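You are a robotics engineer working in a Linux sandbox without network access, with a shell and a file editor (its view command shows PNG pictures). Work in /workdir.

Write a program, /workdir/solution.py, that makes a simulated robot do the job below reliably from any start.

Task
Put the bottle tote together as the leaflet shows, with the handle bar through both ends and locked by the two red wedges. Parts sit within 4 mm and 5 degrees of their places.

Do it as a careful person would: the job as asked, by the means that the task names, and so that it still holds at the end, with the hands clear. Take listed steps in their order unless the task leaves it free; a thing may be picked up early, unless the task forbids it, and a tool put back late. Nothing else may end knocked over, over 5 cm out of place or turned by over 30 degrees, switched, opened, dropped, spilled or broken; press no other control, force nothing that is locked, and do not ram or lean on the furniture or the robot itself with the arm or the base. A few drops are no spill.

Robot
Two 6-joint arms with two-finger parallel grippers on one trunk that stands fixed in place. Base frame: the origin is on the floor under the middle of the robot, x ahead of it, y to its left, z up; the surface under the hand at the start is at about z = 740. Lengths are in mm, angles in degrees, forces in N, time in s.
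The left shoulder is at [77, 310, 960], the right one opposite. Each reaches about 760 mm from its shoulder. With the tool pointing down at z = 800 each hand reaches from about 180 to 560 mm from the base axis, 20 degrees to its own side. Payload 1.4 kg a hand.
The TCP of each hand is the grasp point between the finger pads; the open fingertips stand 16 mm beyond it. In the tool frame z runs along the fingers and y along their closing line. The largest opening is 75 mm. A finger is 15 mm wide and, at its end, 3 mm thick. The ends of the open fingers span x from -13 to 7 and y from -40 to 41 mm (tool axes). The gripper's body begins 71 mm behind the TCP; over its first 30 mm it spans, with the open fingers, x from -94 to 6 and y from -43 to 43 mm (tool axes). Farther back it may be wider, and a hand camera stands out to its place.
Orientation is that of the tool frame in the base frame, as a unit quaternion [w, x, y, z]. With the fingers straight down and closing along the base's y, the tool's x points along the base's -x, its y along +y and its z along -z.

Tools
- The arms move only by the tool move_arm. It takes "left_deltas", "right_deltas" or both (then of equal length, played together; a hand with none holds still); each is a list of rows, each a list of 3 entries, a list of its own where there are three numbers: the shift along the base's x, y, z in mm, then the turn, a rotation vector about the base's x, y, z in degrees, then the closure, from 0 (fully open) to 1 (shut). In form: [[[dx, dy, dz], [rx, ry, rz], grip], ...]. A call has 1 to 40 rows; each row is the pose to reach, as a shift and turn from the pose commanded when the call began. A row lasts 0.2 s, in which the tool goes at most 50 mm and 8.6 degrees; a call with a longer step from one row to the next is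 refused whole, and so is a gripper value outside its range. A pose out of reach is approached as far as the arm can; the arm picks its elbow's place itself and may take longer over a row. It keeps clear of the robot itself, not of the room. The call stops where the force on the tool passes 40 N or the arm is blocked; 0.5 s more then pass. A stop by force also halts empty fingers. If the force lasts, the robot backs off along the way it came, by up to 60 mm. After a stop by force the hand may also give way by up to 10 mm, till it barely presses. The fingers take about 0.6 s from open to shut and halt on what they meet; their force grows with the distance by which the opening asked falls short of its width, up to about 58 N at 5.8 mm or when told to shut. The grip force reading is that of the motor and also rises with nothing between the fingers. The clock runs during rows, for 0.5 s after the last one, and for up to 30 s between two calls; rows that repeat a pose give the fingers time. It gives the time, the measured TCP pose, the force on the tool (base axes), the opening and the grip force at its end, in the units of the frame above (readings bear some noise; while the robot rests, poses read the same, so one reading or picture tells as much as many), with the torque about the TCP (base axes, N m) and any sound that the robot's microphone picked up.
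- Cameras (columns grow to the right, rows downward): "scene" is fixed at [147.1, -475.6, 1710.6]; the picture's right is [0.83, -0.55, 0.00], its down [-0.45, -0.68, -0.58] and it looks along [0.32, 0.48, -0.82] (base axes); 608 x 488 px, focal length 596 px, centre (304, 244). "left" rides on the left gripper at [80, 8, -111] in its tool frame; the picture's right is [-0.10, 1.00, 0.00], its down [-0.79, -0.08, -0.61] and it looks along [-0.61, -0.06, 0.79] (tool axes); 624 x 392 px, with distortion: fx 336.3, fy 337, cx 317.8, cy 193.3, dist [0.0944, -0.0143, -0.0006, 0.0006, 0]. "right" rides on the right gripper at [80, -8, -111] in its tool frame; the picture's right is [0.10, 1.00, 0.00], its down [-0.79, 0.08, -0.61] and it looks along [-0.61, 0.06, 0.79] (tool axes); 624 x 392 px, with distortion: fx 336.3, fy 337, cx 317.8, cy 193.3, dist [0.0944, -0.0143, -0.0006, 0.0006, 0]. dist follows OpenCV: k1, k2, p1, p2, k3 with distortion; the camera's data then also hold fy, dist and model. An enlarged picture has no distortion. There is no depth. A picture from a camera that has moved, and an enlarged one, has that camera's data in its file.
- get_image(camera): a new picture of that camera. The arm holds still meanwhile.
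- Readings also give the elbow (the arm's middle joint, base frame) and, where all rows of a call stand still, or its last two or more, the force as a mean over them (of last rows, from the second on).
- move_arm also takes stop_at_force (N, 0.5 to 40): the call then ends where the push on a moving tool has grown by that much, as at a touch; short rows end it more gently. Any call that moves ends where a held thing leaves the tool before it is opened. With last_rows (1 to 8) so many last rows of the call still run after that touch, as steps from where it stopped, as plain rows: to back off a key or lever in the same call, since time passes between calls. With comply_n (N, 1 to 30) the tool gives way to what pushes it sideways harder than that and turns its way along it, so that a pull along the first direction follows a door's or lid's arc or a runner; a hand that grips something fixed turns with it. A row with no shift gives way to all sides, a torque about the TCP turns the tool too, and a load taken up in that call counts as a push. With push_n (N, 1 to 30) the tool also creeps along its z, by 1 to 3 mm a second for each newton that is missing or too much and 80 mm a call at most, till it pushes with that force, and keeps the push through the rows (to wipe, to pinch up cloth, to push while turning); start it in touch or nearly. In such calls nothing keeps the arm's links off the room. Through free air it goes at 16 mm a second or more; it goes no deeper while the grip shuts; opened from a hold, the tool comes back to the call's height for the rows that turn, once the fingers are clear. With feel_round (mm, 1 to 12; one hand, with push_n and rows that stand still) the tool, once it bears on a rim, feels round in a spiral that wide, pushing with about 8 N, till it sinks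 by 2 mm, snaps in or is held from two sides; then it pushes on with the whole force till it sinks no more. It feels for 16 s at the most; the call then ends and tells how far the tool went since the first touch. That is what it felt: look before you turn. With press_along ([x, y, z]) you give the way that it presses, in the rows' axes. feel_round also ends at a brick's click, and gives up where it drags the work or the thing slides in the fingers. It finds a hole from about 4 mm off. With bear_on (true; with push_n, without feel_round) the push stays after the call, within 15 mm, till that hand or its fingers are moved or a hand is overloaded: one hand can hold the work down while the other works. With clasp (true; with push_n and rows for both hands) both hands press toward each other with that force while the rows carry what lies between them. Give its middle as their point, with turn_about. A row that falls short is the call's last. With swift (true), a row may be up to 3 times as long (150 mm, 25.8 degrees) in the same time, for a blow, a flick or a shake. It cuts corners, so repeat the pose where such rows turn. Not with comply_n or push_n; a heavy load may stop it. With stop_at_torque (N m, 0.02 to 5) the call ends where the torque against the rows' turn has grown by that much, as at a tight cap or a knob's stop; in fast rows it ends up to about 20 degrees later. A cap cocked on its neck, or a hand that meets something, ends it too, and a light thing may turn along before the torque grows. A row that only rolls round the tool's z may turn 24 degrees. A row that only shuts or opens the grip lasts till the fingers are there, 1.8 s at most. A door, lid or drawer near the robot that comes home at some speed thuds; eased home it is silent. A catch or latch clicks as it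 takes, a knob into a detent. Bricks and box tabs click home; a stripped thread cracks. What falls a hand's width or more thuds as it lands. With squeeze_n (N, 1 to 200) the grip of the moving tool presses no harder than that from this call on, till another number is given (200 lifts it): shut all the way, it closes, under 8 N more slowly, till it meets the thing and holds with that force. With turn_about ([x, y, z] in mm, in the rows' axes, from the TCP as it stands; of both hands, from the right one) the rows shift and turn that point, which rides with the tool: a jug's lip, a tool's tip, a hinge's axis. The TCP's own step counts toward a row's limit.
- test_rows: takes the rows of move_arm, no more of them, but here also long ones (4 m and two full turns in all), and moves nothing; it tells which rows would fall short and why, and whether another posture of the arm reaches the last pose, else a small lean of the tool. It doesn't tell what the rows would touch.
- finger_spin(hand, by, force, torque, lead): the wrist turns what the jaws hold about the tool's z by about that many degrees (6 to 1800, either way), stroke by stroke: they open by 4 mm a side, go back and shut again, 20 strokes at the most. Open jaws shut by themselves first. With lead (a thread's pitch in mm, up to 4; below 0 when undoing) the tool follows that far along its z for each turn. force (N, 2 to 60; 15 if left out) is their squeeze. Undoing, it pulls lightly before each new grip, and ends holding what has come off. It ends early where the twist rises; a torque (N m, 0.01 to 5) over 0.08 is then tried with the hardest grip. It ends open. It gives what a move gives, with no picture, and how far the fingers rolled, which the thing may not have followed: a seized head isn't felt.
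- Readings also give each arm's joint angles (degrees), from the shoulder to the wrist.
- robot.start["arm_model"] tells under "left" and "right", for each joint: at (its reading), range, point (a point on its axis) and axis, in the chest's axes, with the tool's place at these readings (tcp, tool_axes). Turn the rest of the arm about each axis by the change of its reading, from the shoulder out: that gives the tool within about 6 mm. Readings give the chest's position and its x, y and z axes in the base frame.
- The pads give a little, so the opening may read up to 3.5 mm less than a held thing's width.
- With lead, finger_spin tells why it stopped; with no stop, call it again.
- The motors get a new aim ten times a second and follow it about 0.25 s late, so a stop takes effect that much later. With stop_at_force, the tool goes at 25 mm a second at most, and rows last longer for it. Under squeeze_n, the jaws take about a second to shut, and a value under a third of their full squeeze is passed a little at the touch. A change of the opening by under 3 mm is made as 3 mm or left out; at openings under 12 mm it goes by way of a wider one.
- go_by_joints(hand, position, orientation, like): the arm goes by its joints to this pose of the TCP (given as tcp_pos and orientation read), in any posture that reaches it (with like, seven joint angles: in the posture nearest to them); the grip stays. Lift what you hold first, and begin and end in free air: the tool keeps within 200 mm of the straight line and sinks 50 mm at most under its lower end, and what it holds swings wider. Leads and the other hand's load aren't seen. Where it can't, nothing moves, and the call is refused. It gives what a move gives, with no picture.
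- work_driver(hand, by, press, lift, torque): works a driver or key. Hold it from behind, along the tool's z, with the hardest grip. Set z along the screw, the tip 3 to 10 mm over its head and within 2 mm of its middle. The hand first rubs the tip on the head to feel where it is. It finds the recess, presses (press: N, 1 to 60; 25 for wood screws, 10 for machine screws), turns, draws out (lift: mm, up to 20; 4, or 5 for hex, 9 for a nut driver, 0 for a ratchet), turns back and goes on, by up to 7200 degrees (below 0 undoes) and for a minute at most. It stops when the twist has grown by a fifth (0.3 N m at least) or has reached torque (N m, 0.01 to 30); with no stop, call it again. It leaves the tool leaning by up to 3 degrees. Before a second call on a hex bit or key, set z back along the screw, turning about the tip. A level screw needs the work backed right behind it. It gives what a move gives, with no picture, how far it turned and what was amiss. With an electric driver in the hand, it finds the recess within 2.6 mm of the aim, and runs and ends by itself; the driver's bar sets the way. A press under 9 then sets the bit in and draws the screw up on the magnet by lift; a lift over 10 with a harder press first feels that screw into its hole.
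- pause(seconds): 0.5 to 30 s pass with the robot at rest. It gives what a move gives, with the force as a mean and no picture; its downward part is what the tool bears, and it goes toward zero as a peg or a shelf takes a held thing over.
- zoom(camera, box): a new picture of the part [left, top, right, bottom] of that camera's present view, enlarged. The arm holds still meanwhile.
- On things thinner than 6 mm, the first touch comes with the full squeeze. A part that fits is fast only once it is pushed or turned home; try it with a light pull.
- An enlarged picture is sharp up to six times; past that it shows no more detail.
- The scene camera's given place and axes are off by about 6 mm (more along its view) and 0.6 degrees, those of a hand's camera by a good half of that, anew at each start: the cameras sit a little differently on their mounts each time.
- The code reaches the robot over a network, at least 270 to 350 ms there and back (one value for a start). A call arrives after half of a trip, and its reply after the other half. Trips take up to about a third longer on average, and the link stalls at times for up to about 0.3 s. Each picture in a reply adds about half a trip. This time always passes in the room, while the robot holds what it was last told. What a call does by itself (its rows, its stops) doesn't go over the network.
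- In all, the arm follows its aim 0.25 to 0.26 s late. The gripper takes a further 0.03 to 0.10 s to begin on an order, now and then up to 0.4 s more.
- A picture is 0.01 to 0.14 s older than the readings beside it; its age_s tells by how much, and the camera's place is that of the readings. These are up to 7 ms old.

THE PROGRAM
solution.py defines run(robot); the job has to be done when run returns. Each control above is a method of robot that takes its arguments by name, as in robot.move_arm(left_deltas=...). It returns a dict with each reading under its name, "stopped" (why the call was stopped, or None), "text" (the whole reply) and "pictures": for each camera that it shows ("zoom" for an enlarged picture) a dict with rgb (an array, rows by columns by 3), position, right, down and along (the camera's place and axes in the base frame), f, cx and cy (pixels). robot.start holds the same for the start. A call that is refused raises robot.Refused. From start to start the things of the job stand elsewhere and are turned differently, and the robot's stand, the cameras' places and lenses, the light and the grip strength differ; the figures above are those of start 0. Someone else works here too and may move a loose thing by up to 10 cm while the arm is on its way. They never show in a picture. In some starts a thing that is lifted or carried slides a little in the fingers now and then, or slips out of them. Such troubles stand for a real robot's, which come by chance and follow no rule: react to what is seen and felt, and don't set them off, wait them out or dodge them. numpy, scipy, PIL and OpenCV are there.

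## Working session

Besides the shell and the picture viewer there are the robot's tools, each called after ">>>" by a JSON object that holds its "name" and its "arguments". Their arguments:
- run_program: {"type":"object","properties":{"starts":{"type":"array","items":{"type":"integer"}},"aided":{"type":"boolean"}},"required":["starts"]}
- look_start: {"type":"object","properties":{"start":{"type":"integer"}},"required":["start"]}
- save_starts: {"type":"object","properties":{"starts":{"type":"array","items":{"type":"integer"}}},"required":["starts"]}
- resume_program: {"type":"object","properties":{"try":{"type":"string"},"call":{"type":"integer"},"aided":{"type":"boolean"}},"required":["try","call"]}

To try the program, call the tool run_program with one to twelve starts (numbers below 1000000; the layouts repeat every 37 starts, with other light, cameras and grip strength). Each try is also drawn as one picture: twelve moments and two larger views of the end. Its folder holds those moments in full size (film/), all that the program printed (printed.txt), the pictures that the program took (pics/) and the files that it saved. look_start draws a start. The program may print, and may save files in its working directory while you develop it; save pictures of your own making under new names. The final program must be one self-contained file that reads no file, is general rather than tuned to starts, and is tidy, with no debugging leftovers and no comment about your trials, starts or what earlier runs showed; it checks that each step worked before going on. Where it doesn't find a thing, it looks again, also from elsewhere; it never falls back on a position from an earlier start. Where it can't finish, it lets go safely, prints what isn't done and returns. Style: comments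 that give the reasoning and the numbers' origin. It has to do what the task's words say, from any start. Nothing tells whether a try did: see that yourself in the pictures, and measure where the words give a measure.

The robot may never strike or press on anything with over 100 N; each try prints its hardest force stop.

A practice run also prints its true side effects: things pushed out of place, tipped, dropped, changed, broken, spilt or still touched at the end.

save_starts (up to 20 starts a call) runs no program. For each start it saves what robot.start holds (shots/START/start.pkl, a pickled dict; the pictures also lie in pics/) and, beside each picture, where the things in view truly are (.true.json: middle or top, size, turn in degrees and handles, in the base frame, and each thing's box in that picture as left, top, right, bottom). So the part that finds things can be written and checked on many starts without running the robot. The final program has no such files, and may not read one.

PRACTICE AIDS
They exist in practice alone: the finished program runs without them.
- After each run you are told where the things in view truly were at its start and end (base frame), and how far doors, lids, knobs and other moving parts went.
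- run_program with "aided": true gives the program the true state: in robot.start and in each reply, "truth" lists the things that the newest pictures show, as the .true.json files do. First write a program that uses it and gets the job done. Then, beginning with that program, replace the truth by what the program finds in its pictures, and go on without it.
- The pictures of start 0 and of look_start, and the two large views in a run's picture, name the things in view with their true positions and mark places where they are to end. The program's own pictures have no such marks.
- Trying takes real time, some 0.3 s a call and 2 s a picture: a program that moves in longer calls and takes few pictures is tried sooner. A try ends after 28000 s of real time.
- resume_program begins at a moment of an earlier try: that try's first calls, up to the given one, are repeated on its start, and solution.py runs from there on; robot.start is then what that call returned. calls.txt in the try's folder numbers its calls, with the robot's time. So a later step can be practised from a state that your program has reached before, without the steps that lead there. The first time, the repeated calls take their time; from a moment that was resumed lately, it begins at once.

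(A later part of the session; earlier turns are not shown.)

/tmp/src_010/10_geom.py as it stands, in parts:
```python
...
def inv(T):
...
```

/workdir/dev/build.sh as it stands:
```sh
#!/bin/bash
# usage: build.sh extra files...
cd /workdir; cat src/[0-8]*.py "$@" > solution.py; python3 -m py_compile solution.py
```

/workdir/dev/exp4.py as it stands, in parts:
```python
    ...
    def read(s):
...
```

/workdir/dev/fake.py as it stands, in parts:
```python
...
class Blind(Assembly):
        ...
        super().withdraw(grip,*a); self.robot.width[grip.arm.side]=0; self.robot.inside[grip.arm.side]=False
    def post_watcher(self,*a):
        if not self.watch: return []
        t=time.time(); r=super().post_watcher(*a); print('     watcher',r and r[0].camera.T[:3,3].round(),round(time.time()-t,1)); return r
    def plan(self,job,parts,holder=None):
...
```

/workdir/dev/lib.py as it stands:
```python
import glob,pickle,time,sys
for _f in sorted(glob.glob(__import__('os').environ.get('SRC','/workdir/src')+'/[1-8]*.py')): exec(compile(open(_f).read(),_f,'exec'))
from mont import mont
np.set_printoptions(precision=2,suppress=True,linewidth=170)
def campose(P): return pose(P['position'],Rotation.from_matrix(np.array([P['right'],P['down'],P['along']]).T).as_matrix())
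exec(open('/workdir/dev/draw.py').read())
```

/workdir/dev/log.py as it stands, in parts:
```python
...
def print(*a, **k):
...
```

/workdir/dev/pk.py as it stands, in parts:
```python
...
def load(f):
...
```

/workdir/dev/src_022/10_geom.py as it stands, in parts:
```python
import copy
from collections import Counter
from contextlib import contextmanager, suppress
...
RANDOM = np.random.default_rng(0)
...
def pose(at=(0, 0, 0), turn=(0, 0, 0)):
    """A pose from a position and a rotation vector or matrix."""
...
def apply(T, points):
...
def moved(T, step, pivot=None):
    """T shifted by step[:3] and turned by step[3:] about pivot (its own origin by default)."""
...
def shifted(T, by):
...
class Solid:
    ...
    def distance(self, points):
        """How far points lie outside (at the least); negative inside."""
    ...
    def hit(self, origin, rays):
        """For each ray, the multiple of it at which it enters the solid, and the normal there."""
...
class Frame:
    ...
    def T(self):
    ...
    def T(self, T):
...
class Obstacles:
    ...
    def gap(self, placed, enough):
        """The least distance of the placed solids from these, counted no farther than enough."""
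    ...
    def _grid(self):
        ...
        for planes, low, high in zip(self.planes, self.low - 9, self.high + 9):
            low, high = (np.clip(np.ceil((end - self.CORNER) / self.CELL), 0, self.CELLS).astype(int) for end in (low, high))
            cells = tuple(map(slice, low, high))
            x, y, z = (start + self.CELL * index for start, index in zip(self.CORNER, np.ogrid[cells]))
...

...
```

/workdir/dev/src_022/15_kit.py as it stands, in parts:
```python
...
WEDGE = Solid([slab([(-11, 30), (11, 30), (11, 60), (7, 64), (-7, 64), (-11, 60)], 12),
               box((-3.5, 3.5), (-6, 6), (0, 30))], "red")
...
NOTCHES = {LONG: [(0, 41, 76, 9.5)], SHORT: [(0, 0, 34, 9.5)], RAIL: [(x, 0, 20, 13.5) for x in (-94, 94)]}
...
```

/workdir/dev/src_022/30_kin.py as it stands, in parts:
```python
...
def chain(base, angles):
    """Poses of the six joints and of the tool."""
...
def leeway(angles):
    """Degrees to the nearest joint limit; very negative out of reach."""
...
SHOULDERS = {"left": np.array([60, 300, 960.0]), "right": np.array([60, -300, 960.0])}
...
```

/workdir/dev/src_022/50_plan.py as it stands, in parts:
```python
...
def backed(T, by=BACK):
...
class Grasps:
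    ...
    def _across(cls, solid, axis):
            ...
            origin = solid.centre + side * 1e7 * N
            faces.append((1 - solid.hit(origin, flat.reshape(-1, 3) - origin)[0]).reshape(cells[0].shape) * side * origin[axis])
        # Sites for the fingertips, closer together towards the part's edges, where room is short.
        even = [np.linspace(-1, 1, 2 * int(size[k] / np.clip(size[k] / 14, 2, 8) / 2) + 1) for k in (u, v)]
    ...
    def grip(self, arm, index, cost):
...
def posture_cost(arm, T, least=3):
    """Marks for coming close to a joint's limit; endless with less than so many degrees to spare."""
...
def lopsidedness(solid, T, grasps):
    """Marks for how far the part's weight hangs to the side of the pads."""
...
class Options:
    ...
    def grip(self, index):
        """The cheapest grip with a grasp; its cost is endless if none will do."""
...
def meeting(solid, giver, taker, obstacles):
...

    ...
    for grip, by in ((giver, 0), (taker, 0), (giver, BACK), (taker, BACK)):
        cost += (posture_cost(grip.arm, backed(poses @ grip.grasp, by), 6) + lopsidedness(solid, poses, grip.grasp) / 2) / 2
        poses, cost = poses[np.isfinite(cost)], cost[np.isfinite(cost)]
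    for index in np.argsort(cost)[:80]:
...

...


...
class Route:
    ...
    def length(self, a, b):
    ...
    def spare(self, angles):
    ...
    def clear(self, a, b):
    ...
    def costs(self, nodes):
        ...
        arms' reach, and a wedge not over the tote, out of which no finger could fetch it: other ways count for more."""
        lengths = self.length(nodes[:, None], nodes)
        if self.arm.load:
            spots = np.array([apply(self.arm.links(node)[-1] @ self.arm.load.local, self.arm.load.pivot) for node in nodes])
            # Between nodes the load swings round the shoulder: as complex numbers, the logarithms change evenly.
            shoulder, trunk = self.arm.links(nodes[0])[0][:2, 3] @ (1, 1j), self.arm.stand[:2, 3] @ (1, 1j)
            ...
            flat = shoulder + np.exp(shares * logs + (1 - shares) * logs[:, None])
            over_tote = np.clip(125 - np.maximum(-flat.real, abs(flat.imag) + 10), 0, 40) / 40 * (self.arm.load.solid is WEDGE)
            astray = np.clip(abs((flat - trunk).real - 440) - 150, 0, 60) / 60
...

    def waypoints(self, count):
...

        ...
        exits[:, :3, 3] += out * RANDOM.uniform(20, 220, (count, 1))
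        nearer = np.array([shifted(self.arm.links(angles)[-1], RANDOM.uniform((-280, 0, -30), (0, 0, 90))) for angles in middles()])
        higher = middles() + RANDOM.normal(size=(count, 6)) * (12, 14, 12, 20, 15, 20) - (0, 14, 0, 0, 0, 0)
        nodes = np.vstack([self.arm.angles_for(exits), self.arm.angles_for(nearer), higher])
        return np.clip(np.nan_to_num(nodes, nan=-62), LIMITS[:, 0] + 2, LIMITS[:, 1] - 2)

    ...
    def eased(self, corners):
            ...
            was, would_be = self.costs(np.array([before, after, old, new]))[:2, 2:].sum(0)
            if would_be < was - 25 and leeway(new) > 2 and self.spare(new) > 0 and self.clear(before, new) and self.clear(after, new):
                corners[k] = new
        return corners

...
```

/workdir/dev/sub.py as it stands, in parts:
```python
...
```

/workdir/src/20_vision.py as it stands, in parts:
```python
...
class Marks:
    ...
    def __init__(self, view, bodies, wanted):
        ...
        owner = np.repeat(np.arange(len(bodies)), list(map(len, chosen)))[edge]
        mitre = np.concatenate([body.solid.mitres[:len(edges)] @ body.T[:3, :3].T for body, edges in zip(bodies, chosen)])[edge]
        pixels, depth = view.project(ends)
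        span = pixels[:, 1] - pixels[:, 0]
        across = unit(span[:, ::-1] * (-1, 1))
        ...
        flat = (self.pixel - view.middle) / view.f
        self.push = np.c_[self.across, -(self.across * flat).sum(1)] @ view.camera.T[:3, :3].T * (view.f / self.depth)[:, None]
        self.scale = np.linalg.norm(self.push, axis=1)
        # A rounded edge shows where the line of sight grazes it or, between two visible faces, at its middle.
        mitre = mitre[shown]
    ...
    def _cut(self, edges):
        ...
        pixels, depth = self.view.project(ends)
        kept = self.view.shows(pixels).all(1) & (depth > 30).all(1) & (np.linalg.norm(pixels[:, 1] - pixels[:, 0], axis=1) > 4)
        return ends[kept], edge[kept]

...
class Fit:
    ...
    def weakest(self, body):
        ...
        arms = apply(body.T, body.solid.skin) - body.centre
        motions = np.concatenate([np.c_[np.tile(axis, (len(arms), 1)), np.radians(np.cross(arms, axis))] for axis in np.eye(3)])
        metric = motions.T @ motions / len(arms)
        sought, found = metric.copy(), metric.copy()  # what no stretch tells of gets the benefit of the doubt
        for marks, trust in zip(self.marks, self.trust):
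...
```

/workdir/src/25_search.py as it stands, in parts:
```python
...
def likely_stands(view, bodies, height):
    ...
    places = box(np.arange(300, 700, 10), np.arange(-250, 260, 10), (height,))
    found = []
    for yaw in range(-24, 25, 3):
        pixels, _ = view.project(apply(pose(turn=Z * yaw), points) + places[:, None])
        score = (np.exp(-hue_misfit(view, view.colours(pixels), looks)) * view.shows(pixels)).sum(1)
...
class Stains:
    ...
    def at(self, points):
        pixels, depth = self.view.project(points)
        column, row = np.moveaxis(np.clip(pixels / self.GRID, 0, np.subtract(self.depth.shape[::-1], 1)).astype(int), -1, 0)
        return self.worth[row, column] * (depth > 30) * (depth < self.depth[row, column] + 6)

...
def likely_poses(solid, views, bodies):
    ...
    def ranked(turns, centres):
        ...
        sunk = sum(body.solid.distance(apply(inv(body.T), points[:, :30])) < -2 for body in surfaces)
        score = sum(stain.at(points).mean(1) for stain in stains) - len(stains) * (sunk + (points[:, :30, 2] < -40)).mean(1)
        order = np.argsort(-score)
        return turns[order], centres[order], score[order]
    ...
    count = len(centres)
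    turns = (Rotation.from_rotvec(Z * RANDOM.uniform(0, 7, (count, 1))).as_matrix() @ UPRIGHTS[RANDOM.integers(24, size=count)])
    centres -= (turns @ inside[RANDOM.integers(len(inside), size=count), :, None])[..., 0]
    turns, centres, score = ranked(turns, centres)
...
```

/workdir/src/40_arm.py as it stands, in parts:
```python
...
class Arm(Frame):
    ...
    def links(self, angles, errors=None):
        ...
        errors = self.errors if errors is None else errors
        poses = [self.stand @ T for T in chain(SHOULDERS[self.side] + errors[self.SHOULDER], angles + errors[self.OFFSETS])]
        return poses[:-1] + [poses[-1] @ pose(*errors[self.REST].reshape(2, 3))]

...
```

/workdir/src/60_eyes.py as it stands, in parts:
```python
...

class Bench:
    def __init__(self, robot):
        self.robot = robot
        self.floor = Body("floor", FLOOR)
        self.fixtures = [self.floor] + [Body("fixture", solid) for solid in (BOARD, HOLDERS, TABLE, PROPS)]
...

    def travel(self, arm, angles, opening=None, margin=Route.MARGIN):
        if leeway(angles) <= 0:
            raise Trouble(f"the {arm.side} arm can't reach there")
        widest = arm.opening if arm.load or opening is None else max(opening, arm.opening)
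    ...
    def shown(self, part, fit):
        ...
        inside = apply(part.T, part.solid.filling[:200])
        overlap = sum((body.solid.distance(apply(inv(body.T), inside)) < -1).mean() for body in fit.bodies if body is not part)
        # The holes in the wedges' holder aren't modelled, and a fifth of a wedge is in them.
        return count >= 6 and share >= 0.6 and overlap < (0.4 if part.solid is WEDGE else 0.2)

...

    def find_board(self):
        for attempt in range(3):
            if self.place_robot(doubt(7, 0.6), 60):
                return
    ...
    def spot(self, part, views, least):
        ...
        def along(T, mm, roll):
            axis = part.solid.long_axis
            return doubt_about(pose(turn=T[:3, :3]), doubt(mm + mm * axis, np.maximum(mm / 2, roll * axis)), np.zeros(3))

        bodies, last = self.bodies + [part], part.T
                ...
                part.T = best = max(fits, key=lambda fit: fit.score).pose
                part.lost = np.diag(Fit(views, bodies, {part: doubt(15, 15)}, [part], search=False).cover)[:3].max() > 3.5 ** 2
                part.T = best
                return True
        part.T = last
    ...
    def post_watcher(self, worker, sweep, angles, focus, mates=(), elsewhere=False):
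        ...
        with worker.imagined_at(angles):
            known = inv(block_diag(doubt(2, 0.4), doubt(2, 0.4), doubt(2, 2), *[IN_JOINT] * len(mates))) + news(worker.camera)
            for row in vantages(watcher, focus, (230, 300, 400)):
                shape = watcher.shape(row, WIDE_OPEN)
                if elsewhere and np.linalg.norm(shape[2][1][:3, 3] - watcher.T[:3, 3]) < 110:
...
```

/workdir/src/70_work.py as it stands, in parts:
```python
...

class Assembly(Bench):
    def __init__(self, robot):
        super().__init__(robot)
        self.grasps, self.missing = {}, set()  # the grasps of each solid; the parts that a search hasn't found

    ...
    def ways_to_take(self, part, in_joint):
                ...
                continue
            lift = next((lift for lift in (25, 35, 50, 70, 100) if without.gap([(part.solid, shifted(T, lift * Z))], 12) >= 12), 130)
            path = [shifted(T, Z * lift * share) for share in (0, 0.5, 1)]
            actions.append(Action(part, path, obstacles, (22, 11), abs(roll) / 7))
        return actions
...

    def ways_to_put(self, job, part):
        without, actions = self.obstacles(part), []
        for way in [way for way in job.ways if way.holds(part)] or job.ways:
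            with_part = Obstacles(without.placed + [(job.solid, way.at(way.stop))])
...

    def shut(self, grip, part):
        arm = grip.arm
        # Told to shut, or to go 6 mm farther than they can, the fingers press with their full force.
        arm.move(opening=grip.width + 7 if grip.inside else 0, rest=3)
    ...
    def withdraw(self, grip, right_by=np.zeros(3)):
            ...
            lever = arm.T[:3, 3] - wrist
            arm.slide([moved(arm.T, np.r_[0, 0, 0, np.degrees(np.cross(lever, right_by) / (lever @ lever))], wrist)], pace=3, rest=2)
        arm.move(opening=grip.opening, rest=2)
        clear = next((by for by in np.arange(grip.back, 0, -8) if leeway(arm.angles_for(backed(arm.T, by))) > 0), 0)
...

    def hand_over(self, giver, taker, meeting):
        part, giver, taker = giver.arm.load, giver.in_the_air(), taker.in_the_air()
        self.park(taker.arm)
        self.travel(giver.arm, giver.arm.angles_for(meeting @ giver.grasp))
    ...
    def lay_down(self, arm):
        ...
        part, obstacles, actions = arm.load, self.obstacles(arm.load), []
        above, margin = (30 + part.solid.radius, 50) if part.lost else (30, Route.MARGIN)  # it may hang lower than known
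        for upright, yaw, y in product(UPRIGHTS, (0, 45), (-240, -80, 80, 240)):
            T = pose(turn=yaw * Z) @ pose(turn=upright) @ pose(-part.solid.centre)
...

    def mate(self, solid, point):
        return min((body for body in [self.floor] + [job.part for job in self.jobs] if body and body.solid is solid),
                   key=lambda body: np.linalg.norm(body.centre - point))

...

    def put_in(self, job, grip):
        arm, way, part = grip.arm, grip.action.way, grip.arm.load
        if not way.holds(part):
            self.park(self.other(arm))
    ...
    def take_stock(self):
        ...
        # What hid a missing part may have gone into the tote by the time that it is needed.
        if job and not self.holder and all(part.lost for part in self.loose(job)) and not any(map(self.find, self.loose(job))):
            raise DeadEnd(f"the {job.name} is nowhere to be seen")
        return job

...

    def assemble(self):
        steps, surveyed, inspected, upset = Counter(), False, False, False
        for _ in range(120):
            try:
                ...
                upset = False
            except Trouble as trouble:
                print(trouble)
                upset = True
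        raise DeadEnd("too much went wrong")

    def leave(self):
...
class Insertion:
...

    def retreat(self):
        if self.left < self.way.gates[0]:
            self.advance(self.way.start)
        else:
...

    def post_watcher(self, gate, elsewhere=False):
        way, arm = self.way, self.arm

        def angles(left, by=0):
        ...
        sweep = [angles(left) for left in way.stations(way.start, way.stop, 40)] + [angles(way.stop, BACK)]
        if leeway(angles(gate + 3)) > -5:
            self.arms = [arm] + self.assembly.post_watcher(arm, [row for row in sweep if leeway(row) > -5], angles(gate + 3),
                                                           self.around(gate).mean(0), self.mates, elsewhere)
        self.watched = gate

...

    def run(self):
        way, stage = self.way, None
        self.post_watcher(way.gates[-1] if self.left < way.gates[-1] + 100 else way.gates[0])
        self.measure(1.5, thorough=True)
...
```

```bash
cd /workdir && python3 - <<'E'
import sys; sys.path.insert(0,'dev')
from sub import sub
sub('10','import copy\n','''"""Puts the bottle tote together as its leaflet shows: ends, long divider, short divider, rails, handle bar, wedges.

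The joints have 1.5 mm of play, while the arms are soft and their readings are millimetres and degrees off.  So all
is done by sight: the edges of a model of the kit are fitted to the pictures, which places cameras, hands and parts
to about half a millimetre.  While one hand puts a part in, the other holds its camera to the joint.

No sequence of moves is fixed.  Before each step the program takes stock of what is in place, searches for what has
slipped or been moved, and plans the next grip from there: take a part up, pass it to the other hand, or put it in.
A step that its check doesn't bear out raises Trouble, and stock is taken again.
"""

import copy
''')
sub('10','''            low, high = (np.clip(np.ceil((end - self.CORNER) / self.CELL), 0, self.CELLS).astype(int) for end in (low, high))
''','''            low, high = np.clip(np.ceil(([low, high] - self.CORNER) / self.CELL), 0, self.CELLS).astype(int)
''')
sub('20','''        mitre = np.concatenate([body.solid.mitres[:len(edges)] @ body.T[:3, :3].T for body, edges in zip(bodies, chosen)])[edge]
''','''        mitre = np.concatenate([body.solid.mitres[:len(edges)] @ body.T[:3, :3].T
                                for body, edges in zip(bodies, chosen)])[edge]
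''')
sub('20','''        self.push = np.c_[self.across, -(self.across * flat).sum(1)] @ view.camera.T[:3, :3].T * (view.f / self.depth)[:, None]
''','''        self.push = np.c_[self.across, -(self.across * flat).sum(1)] @ view.camera.T[:3, :3].T
        self.push *= (view.f / self.depth)[:, None]
''')
sub('20','''        kept = self.view.shows(pixels).all(1) & (depth > 30).all(1) & (np.linalg.norm(pixels[:, 1] - pixels[:, 0], axis=1) > 4)
''','''        kept = (self.view.shows(pixels) & (depth > 30)).all(1)
        kept &= np.linalg.norm(pixels[:, 1] - pixels[:, 0], axis=1) > 4
''')
sub('20','''        motions = np.concatenate([np.c_[np.tile(axis, (len(arms), 1)), np.radians(np.cross(arms, axis))] for axis in np.eye(3)])
''','''        motions = np.concatenate([np.c_[np.tile(axis, (len(arms), 1)), np.radians(np.cross(arms, axis))]
                                  for axis in (X, Y, Z)])
''')
sub('25','''        column, row = np.moveaxis(np.clip(pixels / self.GRID, 0, np.subtract(self.depth.shape[::-1], 1)).astype(int), -1, 0)
''','''        cells = np.clip(pixels / self.GRID, 0, np.subtract(self.depth.shape[::-1], 1)).astype(int)
        column, row = cells[..., 0], cells[..., 1]
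''')
sub('25','''        score = sum(stain.at(points).mean(1) for stain in stains) - len(stains) * (sunk + (points[:, :30, 2] < -40)).mean(1)
''','''        sunk += points[:, :30, 2] < -40
        score = sum(stain.at(points).mean(1) for stain in stains) - len(stains) * sunk.mean(1)
''')
sub('25','''    turns = (Rotation.from_rotvec(Z * RANDOM.uniform(0, 7, (count, 1))).as_matrix() @ UPRIGHTS[RANDOM.integers(24, size=count)])
''','''    yaws = Rotation.from_rotvec(Z * RANDOM.uniform(0, 2 * np.pi, (count, 1))).as_matrix()
    turns = yaws @ UPRIGHTS[RANDOM.integers(24, size=count)]
''')
sub('40','''        poses = [self.stand @ T for T in chain(SHOULDERS[self.side] + errors[self.SHOULDER], angles + errors[self.OFFSETS])]
''','''        shoulder = SHOULDERS[self.side] + errors[self.SHOULDER]
        poses = [self.stand @ T for T in chain(shoulder, angles + errors[self.OFFSETS])]
''')
sub('50','''            faces.append((1 - solid.hit(origin, flat.reshape(-1, 3) - origin)[0]).reshape(cells[0].shape) * side * origin[axis])
''','''            reach = solid.hit(origin, flat.reshape(-1, 3) - origin)[0].reshape(cells[0].shape)
            faces.append((1 - reach) * side * origin[axis])
''')
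sub('50','''        found = []
        for (x, low, high, width), side, flip, lean in product(NOTCHES[solid], (1, -1), (1, -1), np.radians(range(-30, 31, 10))):
''','''        found, leans = [], np.radians(range(-30, 31, 10))
        for (x, low, high, width), side, flip, lean in product(NOTCHES[solid], (1, -1), (1, -1), leans):
''')
sub('50','''        cost += (posture_cost(grip.arm, backed(poses @ grip.grasp, by), 6) + lopsidedness(solid, poses, grip.grasp) / 2) / 2
''','''        cost += posture_cost(grip.arm, backed(poses @ grip.grasp, by), 6) / 2
        cost += lopsidedness(solid, poses, grip.grasp) / 4
''')
sub('50','''        lengths = self.length(nodes[:, None], nodes)
        if self.arm.load:
            spots = np.array([apply(self.arm.links(node)[-1] @ self.arm.load.local, self.arm.load.pivot) for node in nodes])
''','''        lengths, load = self.length(nodes[:, None], nodes), self.arm.load
        if load:
            spots = np.array([apply(self.arm.links(node)[-1] @ load.local, load.pivot) for node in nodes])
''')
sub('50','''/ 40 * (self.arm.load.solid is WEDGE)''','''/ 40 * (load.solid is WEDGE)''')
sub('50','''        nearer = np.array([shifted(self.arm.links(angles)[-1], RANDOM.uniform((-280, 0, -30), (0, 0, 90))) for angles in middles()])
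''','''        nearer = np.array([shifted(self.arm.links(angles)[-1], RANDOM.uniform((-280, 0, -30), (0, 0, 90)))
                           for angles in middles()])
''')
sub('50','''            if would_be < was - 25 and leeway(new) > 2 and self.spare(new) > 0 and self.clear(before, new) and self.clear(after, new):
''','''            if (would_be < was - 25 and leeway(new) > 2 and self.spare(new) > 0
                    and self.clear(before, new) and self.clear(after, new)):
''')
sub('60','''        overlap = sum((body.solid.distance(apply(inv(body.T), inside)) < -1).mean() for body in fit.bodies if body is not part)
''','''        overlap = sum((body.solid.distance(apply(inv(body.T), inside)) < -1).mean()
                      for body in fit.bodies if body is not part)
''')
sub('60','''            axis = part.solid.long_axis
            return doubt_about(pose(turn=T[:3, :3]), doubt(mm + mm * axis, np.maximum(mm / 2, roll * axis)), np.zeros(3))
''','''            """Colour leaves the most doubt along a part and about its long axis."""
            spread = doubt(mm + mm * part.solid.long_axis, np.maximum(mm / 2, roll * part.solid.long_axis))
            return doubt_about(pose(turn=T[:3, :3]), spread, np.zeros(3))
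''')
sub('60','''                part.lost = np.diag(Fit(views, bodies, {part: doubt(15, 15)}, [part], search=False).cover)[:3].max() > 3.5 ** 2
                part.T = best
''','''                cover = Fit(views, bodies, {part: doubt(15, 15)}, [part], search=False).cover
                part.T, part.lost = best, np.diag(cover)[:3].max() > 3.5 ** 2
''')
sub('60','''            known = inv(block_diag(doubt(2, 0.4), doubt(2, 0.4), doubt(2, 2), *[IN_JOINT] * len(mates))) + news(worker.camera)
''','''            known = inv(block_diag(doubt(2, 0.4), doubt(2, 0.4), doubt(2, 2), *[IN_JOINT] * len(mates)))
            known += news(worker.camera)
''')
sub('70','''            lift = next((lift for lift in (25, 35, 50, 70, 100) if without.gap([(part.solid, shifted(T, lift * Z))], 12) >= 12), 130)
''','''            lift = next((lift for lift in (25, 35, 50, 70, 100)
                         if without.gap([(part.solid, shifted(T, lift * Z))], 12) >= 12), 130)
''')
sub('70','''            arm.slide([moved(arm.T, np.r_[0, 0, 0, np.degrees(np.cross(lever, right_by) / (lever @ lever))], wrist)], pace=3, rest=2)
''','''            turn = np.degrees(np.cross(lever, right_by) / (lever @ lever))
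            arm.slide([moved(arm.T, np.r_[0, 0, 0, turn], wrist)], pace=3, rest=2)
''')
sub('70','''        above, margin = (30 + part.solid.radius, 50) if part.lost else (30, Route.MARGIN)  # it may hang lower than known
''','''        # A load that can't be made out may hang lower than is known.
        above, margin = (30 + part.solid.radius, 50) if part.lost else (30, Route.MARGIN)
''')
sub('70','''        if job and not self.holder and all(part.lost for part in self.loose(job)) and not any(map(self.find, self.loose(job))):
            raise DeadEnd(f"the {job.name} is nowhere to be seen")
''','''        if job and not self.holder and all(part.lost for part in self.loose(job)):
            if not any(map(self.find, self.loose(job))):
                raise DeadEnd(f"the {job.name} is nowhere to be seen")
''')
sub('70','''        if leeway(angles(gate + 3)) > -5:
            self.arms = [arm] + self.assembly.post_watcher(arm, [row for row in sweep if leeway(row) > -5], angles(gate + 3),
                                                           self.around(gate).mean(0), self.mates, elsewhere)
''','''        sweep, focus = [row for row in sweep if leeway(row) > -5], self.around(gate).mean(0)
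        if leeway(angles(gate + 3)) > -5:
            self.arms = [arm] + self.assembly.post_watcher(arm, sweep, angles(gate + 3), focus, self.mates, elsewhere)
''')
# docstrings
sub('60','''class Bench:
    def __init__''','''class Bench:
    """The robot, the board and the parts, each with the pose in which it was last seen."""

    def __init__''')
sub('60','''    def travel(self, arm, angles, opening=None, margin=Route.MARGIN):
''','''    def travel(self, arm, angles, opening=None, margin=Route.MARGIN):
        """Go through free air to the joint angles; by a narrower way where there is no wide one."""
''')
sub('60','''    def find_board(self):
''','''    def find_board(self):
        """The scene camera's given pose is off by about 6 mm and 0.6 degrees, so it is fitted along with the board."""
''')
sub('70','''class Assembly(Bench):
    def __init__''','''class Assembly(Bench):
    """Plans, does and checks one step after another till the leaflet's jobs are done."""

    def __init__''')
sub('70','''    def ways_to_put(self, job, part):
''','''    def ways_to_put(self, job, part):
        """All of the job's ways; for a part that is already in its joints, only those on which it is."""
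''')
sub('70','''    def shut(self, grip, part):
''','''    def shut(self, grip, part):
        """Take hold, and check by the opening that it is the part that is between the fingers."""
''')
sub('70','''    def hand_over(self, giver, taker, meeting):
''','''    def hand_over(self, giver, taker, meeting):
        """Pass the load to the other hand, with the part at the meeting's pose."""
''')
sub('70','''    def mate(self, solid, point):
''','''    def mate(self, solid, point):
        """The piece of the tote that has a joint at the point."""
''')
sub('70','''    def put_in(self, job, grip):
''','''    def put_in(self, job, grip):
        """Take the load to its seat, let go, and see whether it sits there on its own."""
''')
sub('70','''    def assemble(self):
''','''    def assemble(self):
        """Work till all jobs are done and a last look has found them so."""
''')
sub('70','''    def retreat(self):
''','''    def retreat(self):
        """Get clear of the joints, so that the part can be gripped anew or tried again."""
''')
sub('70','''    def post_watcher(self, gate, elsewhere=False):
''','''    def post_watcher(self, gate, elsewhere=False):
        """Set the free hand to watch the gate, clear of the whole way that the working arm will go."""
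''')
sub('70','''    def run(self):
        way, stage''','''    def run(self):
        """Go up to each gate, try it till it is passed, and push home.  16 misses at one place end the attempt."""
        way, stage''')
sub('70','''            except Trouble as trouble:
                print(trouble)
                upset = True
''','''            except MISHAPS as mishap:
                print(mishap)
                upset = True
''')
sub('70','''            except Trouble as trouble:
                print(trouble)


class Insertion''','''            except MISHAPS as mishap:
                print(mishap)


class Insertion''')
sub('70','''class Assembly(Bench):
''','''MISHAPS = (Trouble, ValueError)  # numpy raises the latter where a picture leaves a fit with nothing to go by


class Assembly(Bench):
''')
E
dev/build.sh; awk 'length>120{print FILENAME":"FNR": "$0}' src/*.py; grep -n "Refused" src/*.py; for f in src/*.py; do tail -c 3 $f | od -c | head -1; done
```

```text
src/40_arm.py:141:            except self.robot.Refused as refusal:
0000000  \n  \n  \n
0000000  \n  \n  \n
0000000   s   t  \n
0000000  \n  \n  \n
0000000  \n  \n  \n
0000000  \n  \n  \n
0000000  \n  \n  \n
0000000  \n  \n  \n
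0000000  \n  \n  \n
0000000   (   )  \n
```

```bash
cd /workdir && python3 - <<'E'
import sys,glob; sys.path.insert(0,'dev')
from sub import sub
sub('70','''MISHAPS = (Trouble, ValueError)  # numpy raises the latter where a picture leaves a fit with nothing to go by''',
 '''MISHAPS = (Trouble, ValueError)  # the latter is numpy's, should a fit or a plan ever degenerate''')
fs=sorted(glob.glob('src/*.py'))
for f in fs:
    t=open(f).read().strip('\n')+'\n'
    open(f,'w').write(t+('\n\n' if f!=fs[-1] else ''))
E
dev/build.sh; python3 - <<'E'
import re
t=open('/workdir/solution.py').read()
print([t[:m.start()].count('\n') for m in re.finditer(r'\n{4,}',t)], t.count('\n'))
E
(time OMP_NUM_THREADS=1 python3 dev/fake.py 525 50 | tail -30) 2>&1 | cut -c1-150; rm -rf dev/src_024; cp -r src dev/src_024; dev/build.sh dev/log.py
```

```text
[] 2586
Traceback (most recent call last):
  File "/workdir/dev/fake.py", line 60, in <module>
    sim(int(sys.argv[1]),int(sys.argv[2]),watch=len(sys.argv)>3)
    ~~~^^^^^^^^^^^^^^^^^^^^^^^^^^^^^^^^^^^^^^^^^^^^^^^^^^^^^^^^^
  File "/workdir/dev/fake.py", line 56, in sim
    try: a.assemble()
         ~~~~~~~~~~^^
  File "/workdir/src/70_work.py", line 373, in assemble
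    self.step(job, upset) if job else self.inspect()
    ~~~~~~~~~^^^^^^^^^^^^
  File "/workdir/src/70_work.py", line 344, in step
    self.hand_over(*plan)
    ~~~~~~~~~~~~~~^^^^^^^
  File "/workdir/src/70_work.py", line 208, in hand_over
    self.see_load_from_aside(giver.arm)
    ~~~~~~~~~~~~~~~~~~~~~~~~^^^^^^^^^^^
  File "/workdir/src/70_work.py", line 112, in see_load_from_aside
    watcher = self.post_watcher(arm, [arm.angles], arm.angles, arm.load.centre, elsewhere=attempt > 0)
TypeError: Blind.post_watcher() got an unexpected keyword argument 'elsewhere'
525 50
   end take left near end cost 1.8 act 0.0 at [-19.   0. 107.] z [ 0.94  0.   -0.34] x [-0.3  0.  -0.9] open 34 t 1.0
   end put  left near end cost 1.8 act 0.0 at [-19.   0. 107.] z [ 0.94  0.   -0.34] x [-0.3 -0.  -0.9] open 29 t 0.2
   end take left far end cost 1.9 act 0.0 at [-19.   0. 107.] z [ 0.94  0.   -0.34] x [-0.3  0.  -0.9] open 34 t 0.4
   end put  left far end cost 1.9 act 0.0 at [-19.   0. 107.] z [ 0.94 -0.   -0.34] x [-0.3 -0.  -0.9] open 29 t 0.2
   long divider take right long divider cost 3.5 act 0.0 at [44.  0. 81.] z [-0.17 -0.   -0.98] x [ 1.   0.  -0.2] open 30 t 3.3
   long divider put  right long divider cost 14.1 act 11.0 at [44. -0. 81.] z [-0.17 -0.   -0.98] x [ 1.   0.  -0.2] open 25 t 2.8
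   short divider take left short divider cost 1.8 act 0.0 at [-28.   0.  58.] z [ 0.64  0.   -0.77] x [-0.8  0.  -0.6] open 30 t 0.5
   short divider put  left short divider cost 1.9 act 0.0 at [-28.  -0.  58.] z [ 0.64 -0.   -0.77] x [-0.8  0.  -0.6] open 25 t 0.3
   rail take right rail 1 cost 6.1 act 0.0 at [120.   0.  33.] z [-0.77 -0.   -0.64] x [-0.6  0.   0.8] open 32 t 5.0
   rail put  right rail 1 cost 7.6 act 1.0 at [120.  -0.  33.] z [-0.77 -0.   -0.64] x [-0.6  0.   0.8] open 20 t 0.8
   rail take right rail 2 cost 2.2 act 0.0 at [-16.   0.  45.] z [-0.5  -0.   -0.87] x [ 0.9  0.  -0.5] open 32 t 4.3
   rail put  right rail 2 cost 2.1 act 0.0 at [-16.  -0.  45.] z [-0.5   0.   -0.87] x [ 0.9 -0.  -0.5] open 27 t 3.1
   handle bar take right bar cost 6.2 act 4.0 at [ 0.  0. 27.] z [ 0.  0. -1.] x [-1.  0. -0.] open 42 t 10.9
   handle bar pass left bar cost 7.0 act 0.0 at [124.  -2.  11.] z [-0.64 -0.77 -0.  ] x [-0.8  0.6  0. ] open 38 t 1.8

real	0m43.988s
user	0m42.607s
sys	0m0.819s
```

```bash
cd /workdir && sed -i 's/def post_watcher(self,\*a):/def post_watcher(self,*a,**k):/; s/r=super().post_watcher(\*a);/r=super().post_watcher(*a,**k);/' dev/fake.py && OMP_NUM_THREADS=1 python3 dev/fake.py 525 50 | tail -4 | cut -c1-150
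```

```text
   wedge put  left wedge 1 cost 1.4 act 0.0 at [-2. -0. 66.] z [ 0.94  0.   -0.34] x [-0.3 -0.  -0.9] open 29 t 0.3
   wedge take left wedge 2 cost 1.6 act 0.0 at [-3.  0. 67.] z [ 0.64  0.   -0.77] x [-0.8  0.  -0.6] open 34 t 0.6
   wedge put  left wedge 2 cost 1.8 act 0.0 at [-3.  0. 67.] z [ 0.64 -0.   -0.77] x [-0.8  0.  -0.6] open 29 t 0.3
calls 148 rows 1484 time 50
```

>>> {"name": "run_program", "arguments": {"starts": [111,112,113,114,115,116,117,120,121,124,129,130], "aided": true}}

```text
start 111: the program ran to its end; ended at 1040 s after 427 calls; force stops 0; side effects: none; picture: runs/024_start111/film.png
truly, at the start (base frame, mm): tote end middle [460.0, 320.0, 849.0], turned 0.0 degrees; tote end middle [460.0, 255.0, 849.0], turned 0.0 degrees; long divider middle [505.0, -280.0, 793.0], turned -90.0 degrees; short divider middle [450.0, 190.0, 789.0], turned 0.0 degrees; side rail middle [395.0, -280.0, 775.0], turned -90.0 degrees; side rail middle [450.0, -280.0, 775.0], turned -90.0 degrees; handle bar middle [640.0, -280.0, 778.0], turned -90.0 degrees; tusk wedge middle [405.0, 385.0, 790.0], turned 0.0 degrees; tusk wedge middle [475.0, 385.0, 790.0], turned 0.0 degrees; tote floor middle [475.0, 0.0, 764.0], turned -90.0 degrees; tote board middle [520.0, 0.0, 764.0], turned -90.0 degrees
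truly, at the end (base frame, mm): tote end middle [476.0, 93.0, 859.0], turned 0.0 degrees; tote end middle [475.0, -94.0, 859.0], turned 0.0 degrees; long divider middle [475.0, 0.0, 803.0], turned -90.0 degrees; short divider middle [475.0, 0.0, 807.0], turned -1.0 degrees; side rail middle [408.0, -1.0, 833.0], turned -90.0 degrees; side rail middle [543.0, -1.0, 833.0], turned -90.0 degrees; handle bar middle [476.0, -1.0, 926.0], turned -90.0 degrees; tusk wedge middle [477.0, 105.0, 939.0], turned -1.0 degrees; tusk wedge middle [476.0, -108.0, 939.0], turned 0.0 degrees

start 112: the program ran to its end; ended at 1229 s after 462 calls; force stops 0; side effects: none; picture: runs/024_start112/film.png
truly, at the start (base frame, mm): tote end middle [460.0, 320.0, 849.0], turned 0.0 degrees; tote end middle [460.0, 255.0, 849.0], turned 0.0 degrees; long divider middle [505.0, -280.0, 793.0], turned -90.0 degrees; short divider middle [450.0, 190.0, 789.0], turned 0.0 degrees; side rail middle [337.0, -307.0, 745.0], turned 92.0 degrees; side rail middle [450.0, -280.0, 775.0], turned -90.0 degrees; handle bar middle [640.0, -280.0, 778.0], turned -90.0 degrees; tusk wedge middle [405.0, 385.0, 790.0], turned 0.0 degrees; tusk wedge middle [475.0, 385.0, 790.0], turned 0.0 degrees; tote floor middle [475.0, 0.0, 764.0], turned -90.0 degrees; tote board middle [520.0, 0.0, 764.0], turned -90.0 degrees
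truly, at the end (base frame, mm): tote end middle [476.0, 94.0, 859.0], turned 0.0 degrees; tote end middle [475.0, -94.0, 859.0], turned 0.0 degrees; long divider middle [475.0, 0.0, 803.0], turned -90.0 degrees; short divider middle [475.0, -1.0, 807.0], turned 0.0 degrees; side rail middle [408.0, 0.0, 833.0], turned -90.0 degrees; side rail middle [544.0, 0.0, 833.0], turned -90.0 degrees; handle bar middle [476.0, 0.0, 926.0], turned -90.0 degrees; tusk wedge middle [477.0, 107.0, 939.0], turned -1.0 degrees; tusk wedge middle [476.0, -107.0, 939.0], turned -1.0 degrees

start 113: the program ran to its end; ended at 1159 s after 447 calls; force stops 0; side effects: none; picture: runs/024_start113/film.png
truly, at the start (base frame, mm): tote end middle [460.0, 370.0, 849.0], turned 0.0 degrees; tote end middle [460.0, 305.0, 849.0], turned 0.0 degrees; long divider middle [505.0, -230.0, 793.0], turned -90.0 degrees; short divider middle [450.0, 240.0, 789.0], turned 0.0 degrees; side rail middle [339.0, -296.0, 755.0], turned 115.0 degrees; side rail middle [450.0, -230.0, 775.0], turned -90.0 degrees; handle bar middle [640.0, -230.0, 778.0], turned -90.0 degrees; tusk wedge middle [405.0, 435.0, 790.0], turned 0.0 degrees; tusk wedge middle [475.0, 435.0, 790.0], turned 0.0 degrees
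truly, at the end (base frame, mm): tote end middle [475.0, -44.0, 859.0], turned 0.0 degrees; tote end middle [476.0, 143.0, 859.0], turned 0.0 degrees; long divider middle [476.0, 50.0, 803.0], turned -90.0 degrees; short divider middle [475.0, 50.0, 807.0], turned 0.0 degrees; side rail middle [407.0, 49.0, 833.0], turned -90.0 degrees; side rail middle [544.0, 49.0, 833.0], turned -90.0 degrees; handle bar middle [476.0, 48.0, 926.0], turned -90.0 degrees; tusk wedge middle [477.0, 155.0, 939.0], turned 0.0 degrees; tusk wedge middle [476.0, -59.0, 939.0], turned -1.0 degrees

start 114: the program ran to its end; ended at 1464 s after 549 calls; force stops 0; side effects: none; picture: runs/024_start114/film.png
truly, at the start (base frame, mm): tote end middle [510.0, 370.0, 849.0], turned 0.0 degrees; tote end middle [510.0, 305.0, 849.0], turned 0.0 degrees; long divider middle [555.0, -230.0, 793.0], turned -90.0 degrees; short divider middle [500.0, 240.0, 789.0], turned 0.0 degrees; side rail middle [445.0, -230.0, 775.0], turned -90.0 degrees; side rail middle [621.0, -221.0, 775.0], turned -91.0 degrees; handle bar middle [690.0, -230.0, 778.0], turned -90.0 degrees; tusk wedge middle [455.0, 435.0, 790.0], turned 0.0 degrees; tusk wedge middle [525.0, 435.0, 790.0], turned 0.0 degrees; tote floor middle [525.0, 50.0, 764.0], turned -90.0 degrees; tote board middle [570.0, 50.0, 764.0], turned -90.0 degrees
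truly, at the end (base frame, mm): tote end middle [526.0, -44.0, 859.0], turned 0.0 degrees; tote end middle [526.0, 144.0, 859.0], turned 0.0 degrees; long divider middle [526.0, 50.0, 803.0], turned -90.0 degrees; short divider middle [526.0, 50.0, 807.0], turned 0.0 degrees; side rail middle [594.0, 50.0, 833.0], turned -90.0 degrees; side rail middle [459.0, 50.0, 833.0], turned -90.0 degrees; handle bar middle [527.0, 49.0, 926.0], turned -90.0 degrees; tusk wedge middle [527.0, -57.0, 939.0], turned -1.0 degrees; tusk wedge middle [527.0, 156.0, 939.0], turned -1.0 degrees

start 115: the program ran to its end; ended at 1366 s after 522 calls; force stops 0; side effects: none; picture: runs/024_start115/film.png
truly, at the start (base frame, mm): tote end middle [460.0, 320.0, 849.0], turned 0.0 degrees; tote end middle [460.0, 255.0, 849.0], turned 0.0 degrees; long divider middle [505.0, -280.0, 793.0], turned -90.0 degrees; short divider middle [450.0, 190.0, 789.0], turned 0.0 degrees; side rail middle [395.0, -280.0, 775.0], turned -90.0 degrees; side rail middle [566.0, -301.0, 775.0], turned 110.0 degrees; handle bar middle [640.0, -280.0, 778.0], turned -90.0 degrees; tusk wedge middle [405.0, 385.0, 790.0], turned 0.0 degrees; tusk wedge middle [475.0, 385.0, 790.0], turned 0.0 degrees
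truly, at the end (base frame, mm): tote end middle [476.0, 94.0, 859.0], turned 0.0 degrees; tote end middle [475.0, -95.0, 859.0], turned 0.0 degrees; long divider middle [476.0, -1.0, 803.0], turned -90.0 degrees; short divider middle [476.0, 0.0, 807.0], turned 0.0 degrees; side rail middle [408.0, 0.0, 833.0], turned -90.0 degrees; side rail middle [544.0, 0.0, 833.0], turned -90.0 degrees; handle bar middle [476.0, -1.0, 926.0], turned -90.0 degrees; tusk wedge middle [477.0, 106.0, 939.0], turned -1.0 degrees; tusk wedge middle [476.0, -108.0, 939.0], turned -1.0 degrees

start 116: the program ran to its end; ended at 1759 s after 692 calls; force stops 0; side effects: none; picture: runs/024_start116/film.png
truly, at the start (base frame, mm): tote end middle [510.0, 320.0, 849.0], turned 0.0 degrees; tote end middle [510.0, 255.0, 849.0], turned 0.0 degrees; long divider middle [555.0, -280.0, 793.0], turned -90.0 degrees; short divider middle [500.0, 190.0, 789.0], turned 0.0 degrees; side rail middle [445.0, -280.0, 775.0], turned -90.0 degrees; side rail middle [500.0, -280.0, 775.0], turned -90.0 degrees; handle bar middle [690.0, -280.0, 778.0], turned -90.0 degrees; tusk wedge middle [455.0, 385.0, 790.0], turned 0.0 degrees; tusk wedge middle [525.0, 385.0, 790.0], turned 0.0 degrees; tote floor middle [525.0, 0.0, 764.0], turned -90.0 degrees; tote board middle [570.0, 0.0, 764.0], turned -90.0 degrees
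truly, at the end (base frame, mm): tote end middle [525.0, 93.0, 859.0], turned 0.0 degrees; tote end middle [524.0, -95.0, 859.0], turned 0.0 degrees; long divider middle [525.0, -1.0, 803.0], turned -90.0 degrees; short divider middle [525.0, -1.0, 807.0], turned 0.0 degrees; side rail middle [592.0, 0.0, 833.0], turned -90.0 degrees; side rail middle [457.0, 0.0, 833.0], turned -90.0 degrees; handle bar middle [525.0, -2.0, 926.0], turned -90.0 degrees; tusk wedge middle [525.0, 105.0, 939.0], turned -1.0 degrees; tusk wedge middle [525.0, -109.0, 939.0], turned -1.0 degrees
[115] the near end has slid in the fingers
[419] the bar has slid in the fingers
[427] the bar has moved
[431] the bar has moved
[513] the bar has slid in the fingers

start 117: the program ran to its end; ended at 1208 s after 502 calls; force stops 0; side effects: none; picture: runs/024_start117/film.png
truly, at the start (base frame, mm): tote end middle [460.0, 320.0, 849.0], turned 0.0 degrees; tote end middle [460.0, 255.0, 849.0], turned 0.0 degrees; long divider middle [505.0, -280.0, 793.0], turned -90.0 degrees; short divider middle [450.0, 190.0, 789.0], turned 0.0 degrees; side rail middle [395.0, -280.0, 775.0], turned -90.0 degrees; side rail middle [573.0, -263.0, 775.0], turned 104.0 degrees; handle bar middle [640.0, -280.0, 778.0], turned -90.0 degrees; tusk wedge middle [405.0, 385.0, 790.0], turned 0.0 degrees; tusk wedge middle [475.0, 385.0, 790.0], turned 0.0 degrees; tote floor middle [475.0, 0.0, 764.0], turned -90.0 degrees; tote board middle [520.0, 0.0, 764.0], turned -90.0 degrees
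truly, at the end (base frame, mm): tote end middle [475.0, 93.0, 859.0], turned 0.0 degrees; tote end middle [476.0, -94.0, 859.0], turned 0.0 degrees; long divider middle [475.0, 0.0, 803.0], turned -90.0 degrees; short divider middle [475.0, 0.0, 807.0], turned 0.0 degrees; side rail middle [543.0, 0.0, 833.0], turned -90.0 degrees; side rail middle [407.0, 0.0, 833.0], turned -90.0 degrees; handle bar middle [476.0, -1.0, 926.0], turned -90.0 degrees; tusk wedge middle [477.0, 105.0, 939.0], turned 0.0 degrees; tusk wedge middle [476.0, -108.0, 939.0], turned 0.0 degrees
[91] the near end has slid in the fingers

start 120: the program ran to its end; ended at 1327 s after 508 calls; force stops 0; side effects: none; picture: runs/024_start120/film.png
truly, at the start (base frame, mm): tote end middle [510.0, 320.0, 849.0], turned 0.0 degrees; tote end middle [510.0, 255.0, 849.0], turned 0.0 degrees; long divider middle [555.0, -280.0, 793.0], turned -90.0 degrees; short divider middle [500.0, 190.0, 789.0], turned 0.0 degrees; side rail middle [445.0, -280.0, 775.0], turned -90.0 degrees; side rail middle [633.0, -317.0, 775.0], turned 104.0 degrees; handle bar middle [690.0, -280.0, 778.0], turned -90.0 degrees; tusk wedge middle [455.0, 385.0, 790.0], turned 0.0 degrees; tusk wedge middle [525.0, 385.0, 790.0], turned 0.0 degrees
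truly, at the end (base frame, mm): tote end middle [526.0, 94.0, 859.0], turned 0.0 degrees; tote end middle [526.0, -94.0, 859.0], turned 0.0 degrees; long divider middle [526.0, -1.0, 803.0], turned -90.0 degrees; short divider middle [526.0, -1.0, 807.0], turned 0.0 degrees; side rail middle [594.0, 0.0, 833.0], turned 90.0 degrees; side rail middle [458.0, 0.0, 833.0], turned -90.0 degrees; handle bar middle [526.0, -1.0, 926.0], turned 90.0 degrees; tusk wedge middle [527.0, 106.0, 939.0], turned 0.0 degrees; tusk wedge middle [526.0, -108.0, 939.0], turned -1.0 degrees

start 121: the program ran to its end; ended at 1191 s after 475 calls; force stops 0; side effects: none; picture: runs/024_start121/film.png
truly, at the start (base frame, mm): tote end middle [460.0, 370.0, 849.0], turned 0.0 degrees; tote end middle [460.0, 305.0, 849.0], turned 0.0 degrees; long divider middle [505.0, -230.0, 793.0], turned -90.0 degrees; short divider middle [450.0, 240.0, 789.0], turned 0.0 degrees; side rail middle [395.0, -230.0, 775.0], turned -90.0 degrees; side rail middle [569.0, -223.0, 775.0], turned 100.0 degrees; handle bar middle [640.0, -230.0, 778.0], turned -90.0 degrees; tusk wedge middle [405.0, 435.0, 790.0], turned 0.0 degrees; tusk wedge middle [475.0, 435.0, 790.0], turned 0.0 degrees; tote floor middle [475.0, 50.0, 764.0], turned -90.0 degrees; tote board middle [520.0, 50.0, 764.0], turned -90.0 degrees
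truly, at the end (base frame, mm): tote end middle [476.0, -44.0, 859.0], turned 0.0 degrees; tote end middle [476.0, 144.0, 859.0], turned 0.0 degrees; long divider middle [476.0, 51.0, 803.0], turned -90.0 degrees; short divider middle [476.0, 50.0, 807.0], turned 0.0 degrees; side rail middle [544.0, 50.0, 833.0], turned -90.0 degrees; side rail middle [408.0, 50.0, 833.0], turned 90.0 degrees; handle bar middle [476.0, 50.0, 926.0], turned -90.0 degrees; tusk wedge middle [477.0, 157.0, 939.0], turned 0.0 degrees; tusk wedge middle [477.0, -57.0, 939.0], turned -1.0 degrees
[49] the near end has slid in the fingers

start 124: the program ran to its end; ended at 1294 s after 526 calls; force stops 0; side effects: none; picture: runs/024_start124/film.png
truly, at the start (base frame, mm): tote end middle [460.0, 420.0, 849.0], turned 0.0 degrees; tote end middle [460.0, 355.0, 849.0], turned 0.0 degrees; long divider middle [505.0, -180.0, 793.0], turned -90.0 degrees; short divider middle [450.0, 290.0, 789.0], turned 0.0 degrees; side rail middle [395.0, -215.0, 775.0], turned 90.0 degrees; side rail middle [450.0, -180.0, 775.0], turned -90.0 degrees; handle bar middle [640.0, -180.0, 778.0], turned -90.0 degrees; tusk wedge middle [405.0, 485.0, 790.0], turned 0.0 degrees; tusk wedge middle [475.0, 485.0, 790.0], turned 0.0 degrees
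truly, at the end (base frame, mm): tote end middle [476.0, 6.0, 859.0], turned 0.0 degrees; tote end middle [476.0, 194.0, 859.0], turned 0.0 degrees; long divider middle [475.0, 101.0, 803.0], turned -90.0 degrees; short divider middle [476.0, 100.0, 807.0], turned 0.0 degrees; side rail middle [408.0, 100.0, 833.0], turned 90.0 degrees; side rail middle [544.0, 100.0, 833.0], turned -90.0 degrees; handle bar middle [476.0, 100.0, 926.0], turned -90.0 degrees; tusk wedge middle [477.0, -8.0, 939.0], turned 0.0 degrees; tusk wedge middle [477.0, 206.0, 939.0], turned 0.0 degrees

start 129: the program ran to its end; ended at 1297 s after 514 calls; force stops 0; side effects: none; picture: runs/024_start129/film.png
truly, at the start (base frame, mm): tote end middle [510.0, 420.0, 849.0], turned 0.0 degrees; tote end middle [510.0, 355.0, 849.0], turned 0.0 degrees; long divider middle [555.0, -180.0, 793.0], turned -90.0 degrees; short divider middle [500.0, 290.0, 789.0], turned 0.0 degrees; side rail middle [421.0, -216.0, 775.0], turned 105.0 degrees; side rail middle [500.0, -180.0, 775.0], turned -90.0 degrees; handle bar middle [690.0, -180.0, 778.0], turned -90.0 degrees; tusk wedge middle [455.0, 485.0, 790.0], turned 0.0 degrees; tusk wedge middle [525.0, 485.0, 790.0], turned 0.0 degrees
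truly, at the end (base frame, mm): tote end middle [525.0, 6.0, 859.0], turned 0.0 degrees; tote end middle [526.0, 194.0, 859.0], turned 0.0 degrees; long divider middle [525.0, 101.0, 803.0], turned -90.0 degrees; short divider middle [526.0, 100.0, 807.0], turned 0.0 degrees; side rail middle [594.0, 100.0, 833.0], turned 90.0 degrees; side rail middle [458.0, 100.0, 833.0], turned -90.0 degrees; handle bar middle [526.0, 100.0, 926.0], turned -90.0 degrees; tusk wedge middle [526.0, -7.0, 939.0], turned -1.0 degrees; tusk wedge middle [527.0, 207.0, 939.0], turned 0.0 degrees

start 130: the program ran to its end; ended at 1297 s after 530 calls; force stops 0; side effects: none; picture: runs/024_start130/film.png
truly, at the start (base frame, mm): tote end middle [510.0, 370.0, 849.0], turned 0.0 degrees; tote end middle [510.0, 305.0, 849.0], turned 0.0 degrees; long divider middle [555.0, -230.0, 793.0], turned -90.0 degrees; short divider middle [500.0, 240.0, 789.0], turned 0.0 degrees; side rail middle [445.0, -230.0, 775.0], turned -90.0 degrees; side rail middle [607.0, -279.0, 775.0], turned 97.0 degrees; handle bar middle [690.0, -230.0, 778.0], turned -90.0 degrees; tusk wedge middle [455.0, 435.0, 790.0], turned 0.0 degrees; tusk wedge middle [525.0, 435.0, 790.0], turned 0.0 degrees
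truly, at the end (base frame, mm): tote end middle [526.0, -44.0, 859.0], turned 0.0 degrees; tote end middle [526.0, 144.0, 859.0], turned 0.0 degrees; long divider middle [526.0, 50.0, 803.0], turned -90.0 degrees; short divider middle [526.0, 50.0, 807.0], turned 0.0 degrees; side rail middle [594.0, 50.0, 833.0], turned -90.0 degrees; side rail middle [459.0, 50.0, 833.0], turned -90.0 degrees; handle bar middle [527.0, 50.0, 926.0], turned -90.0 degrees; tusk wedge middle [527.0, -58.0, 939.0], turned -1.0 degrees; tusk wedge middle [527.0, 156.0, 939.0], turned 1.0 degrees
[310] the part slipped out of the fingers
```

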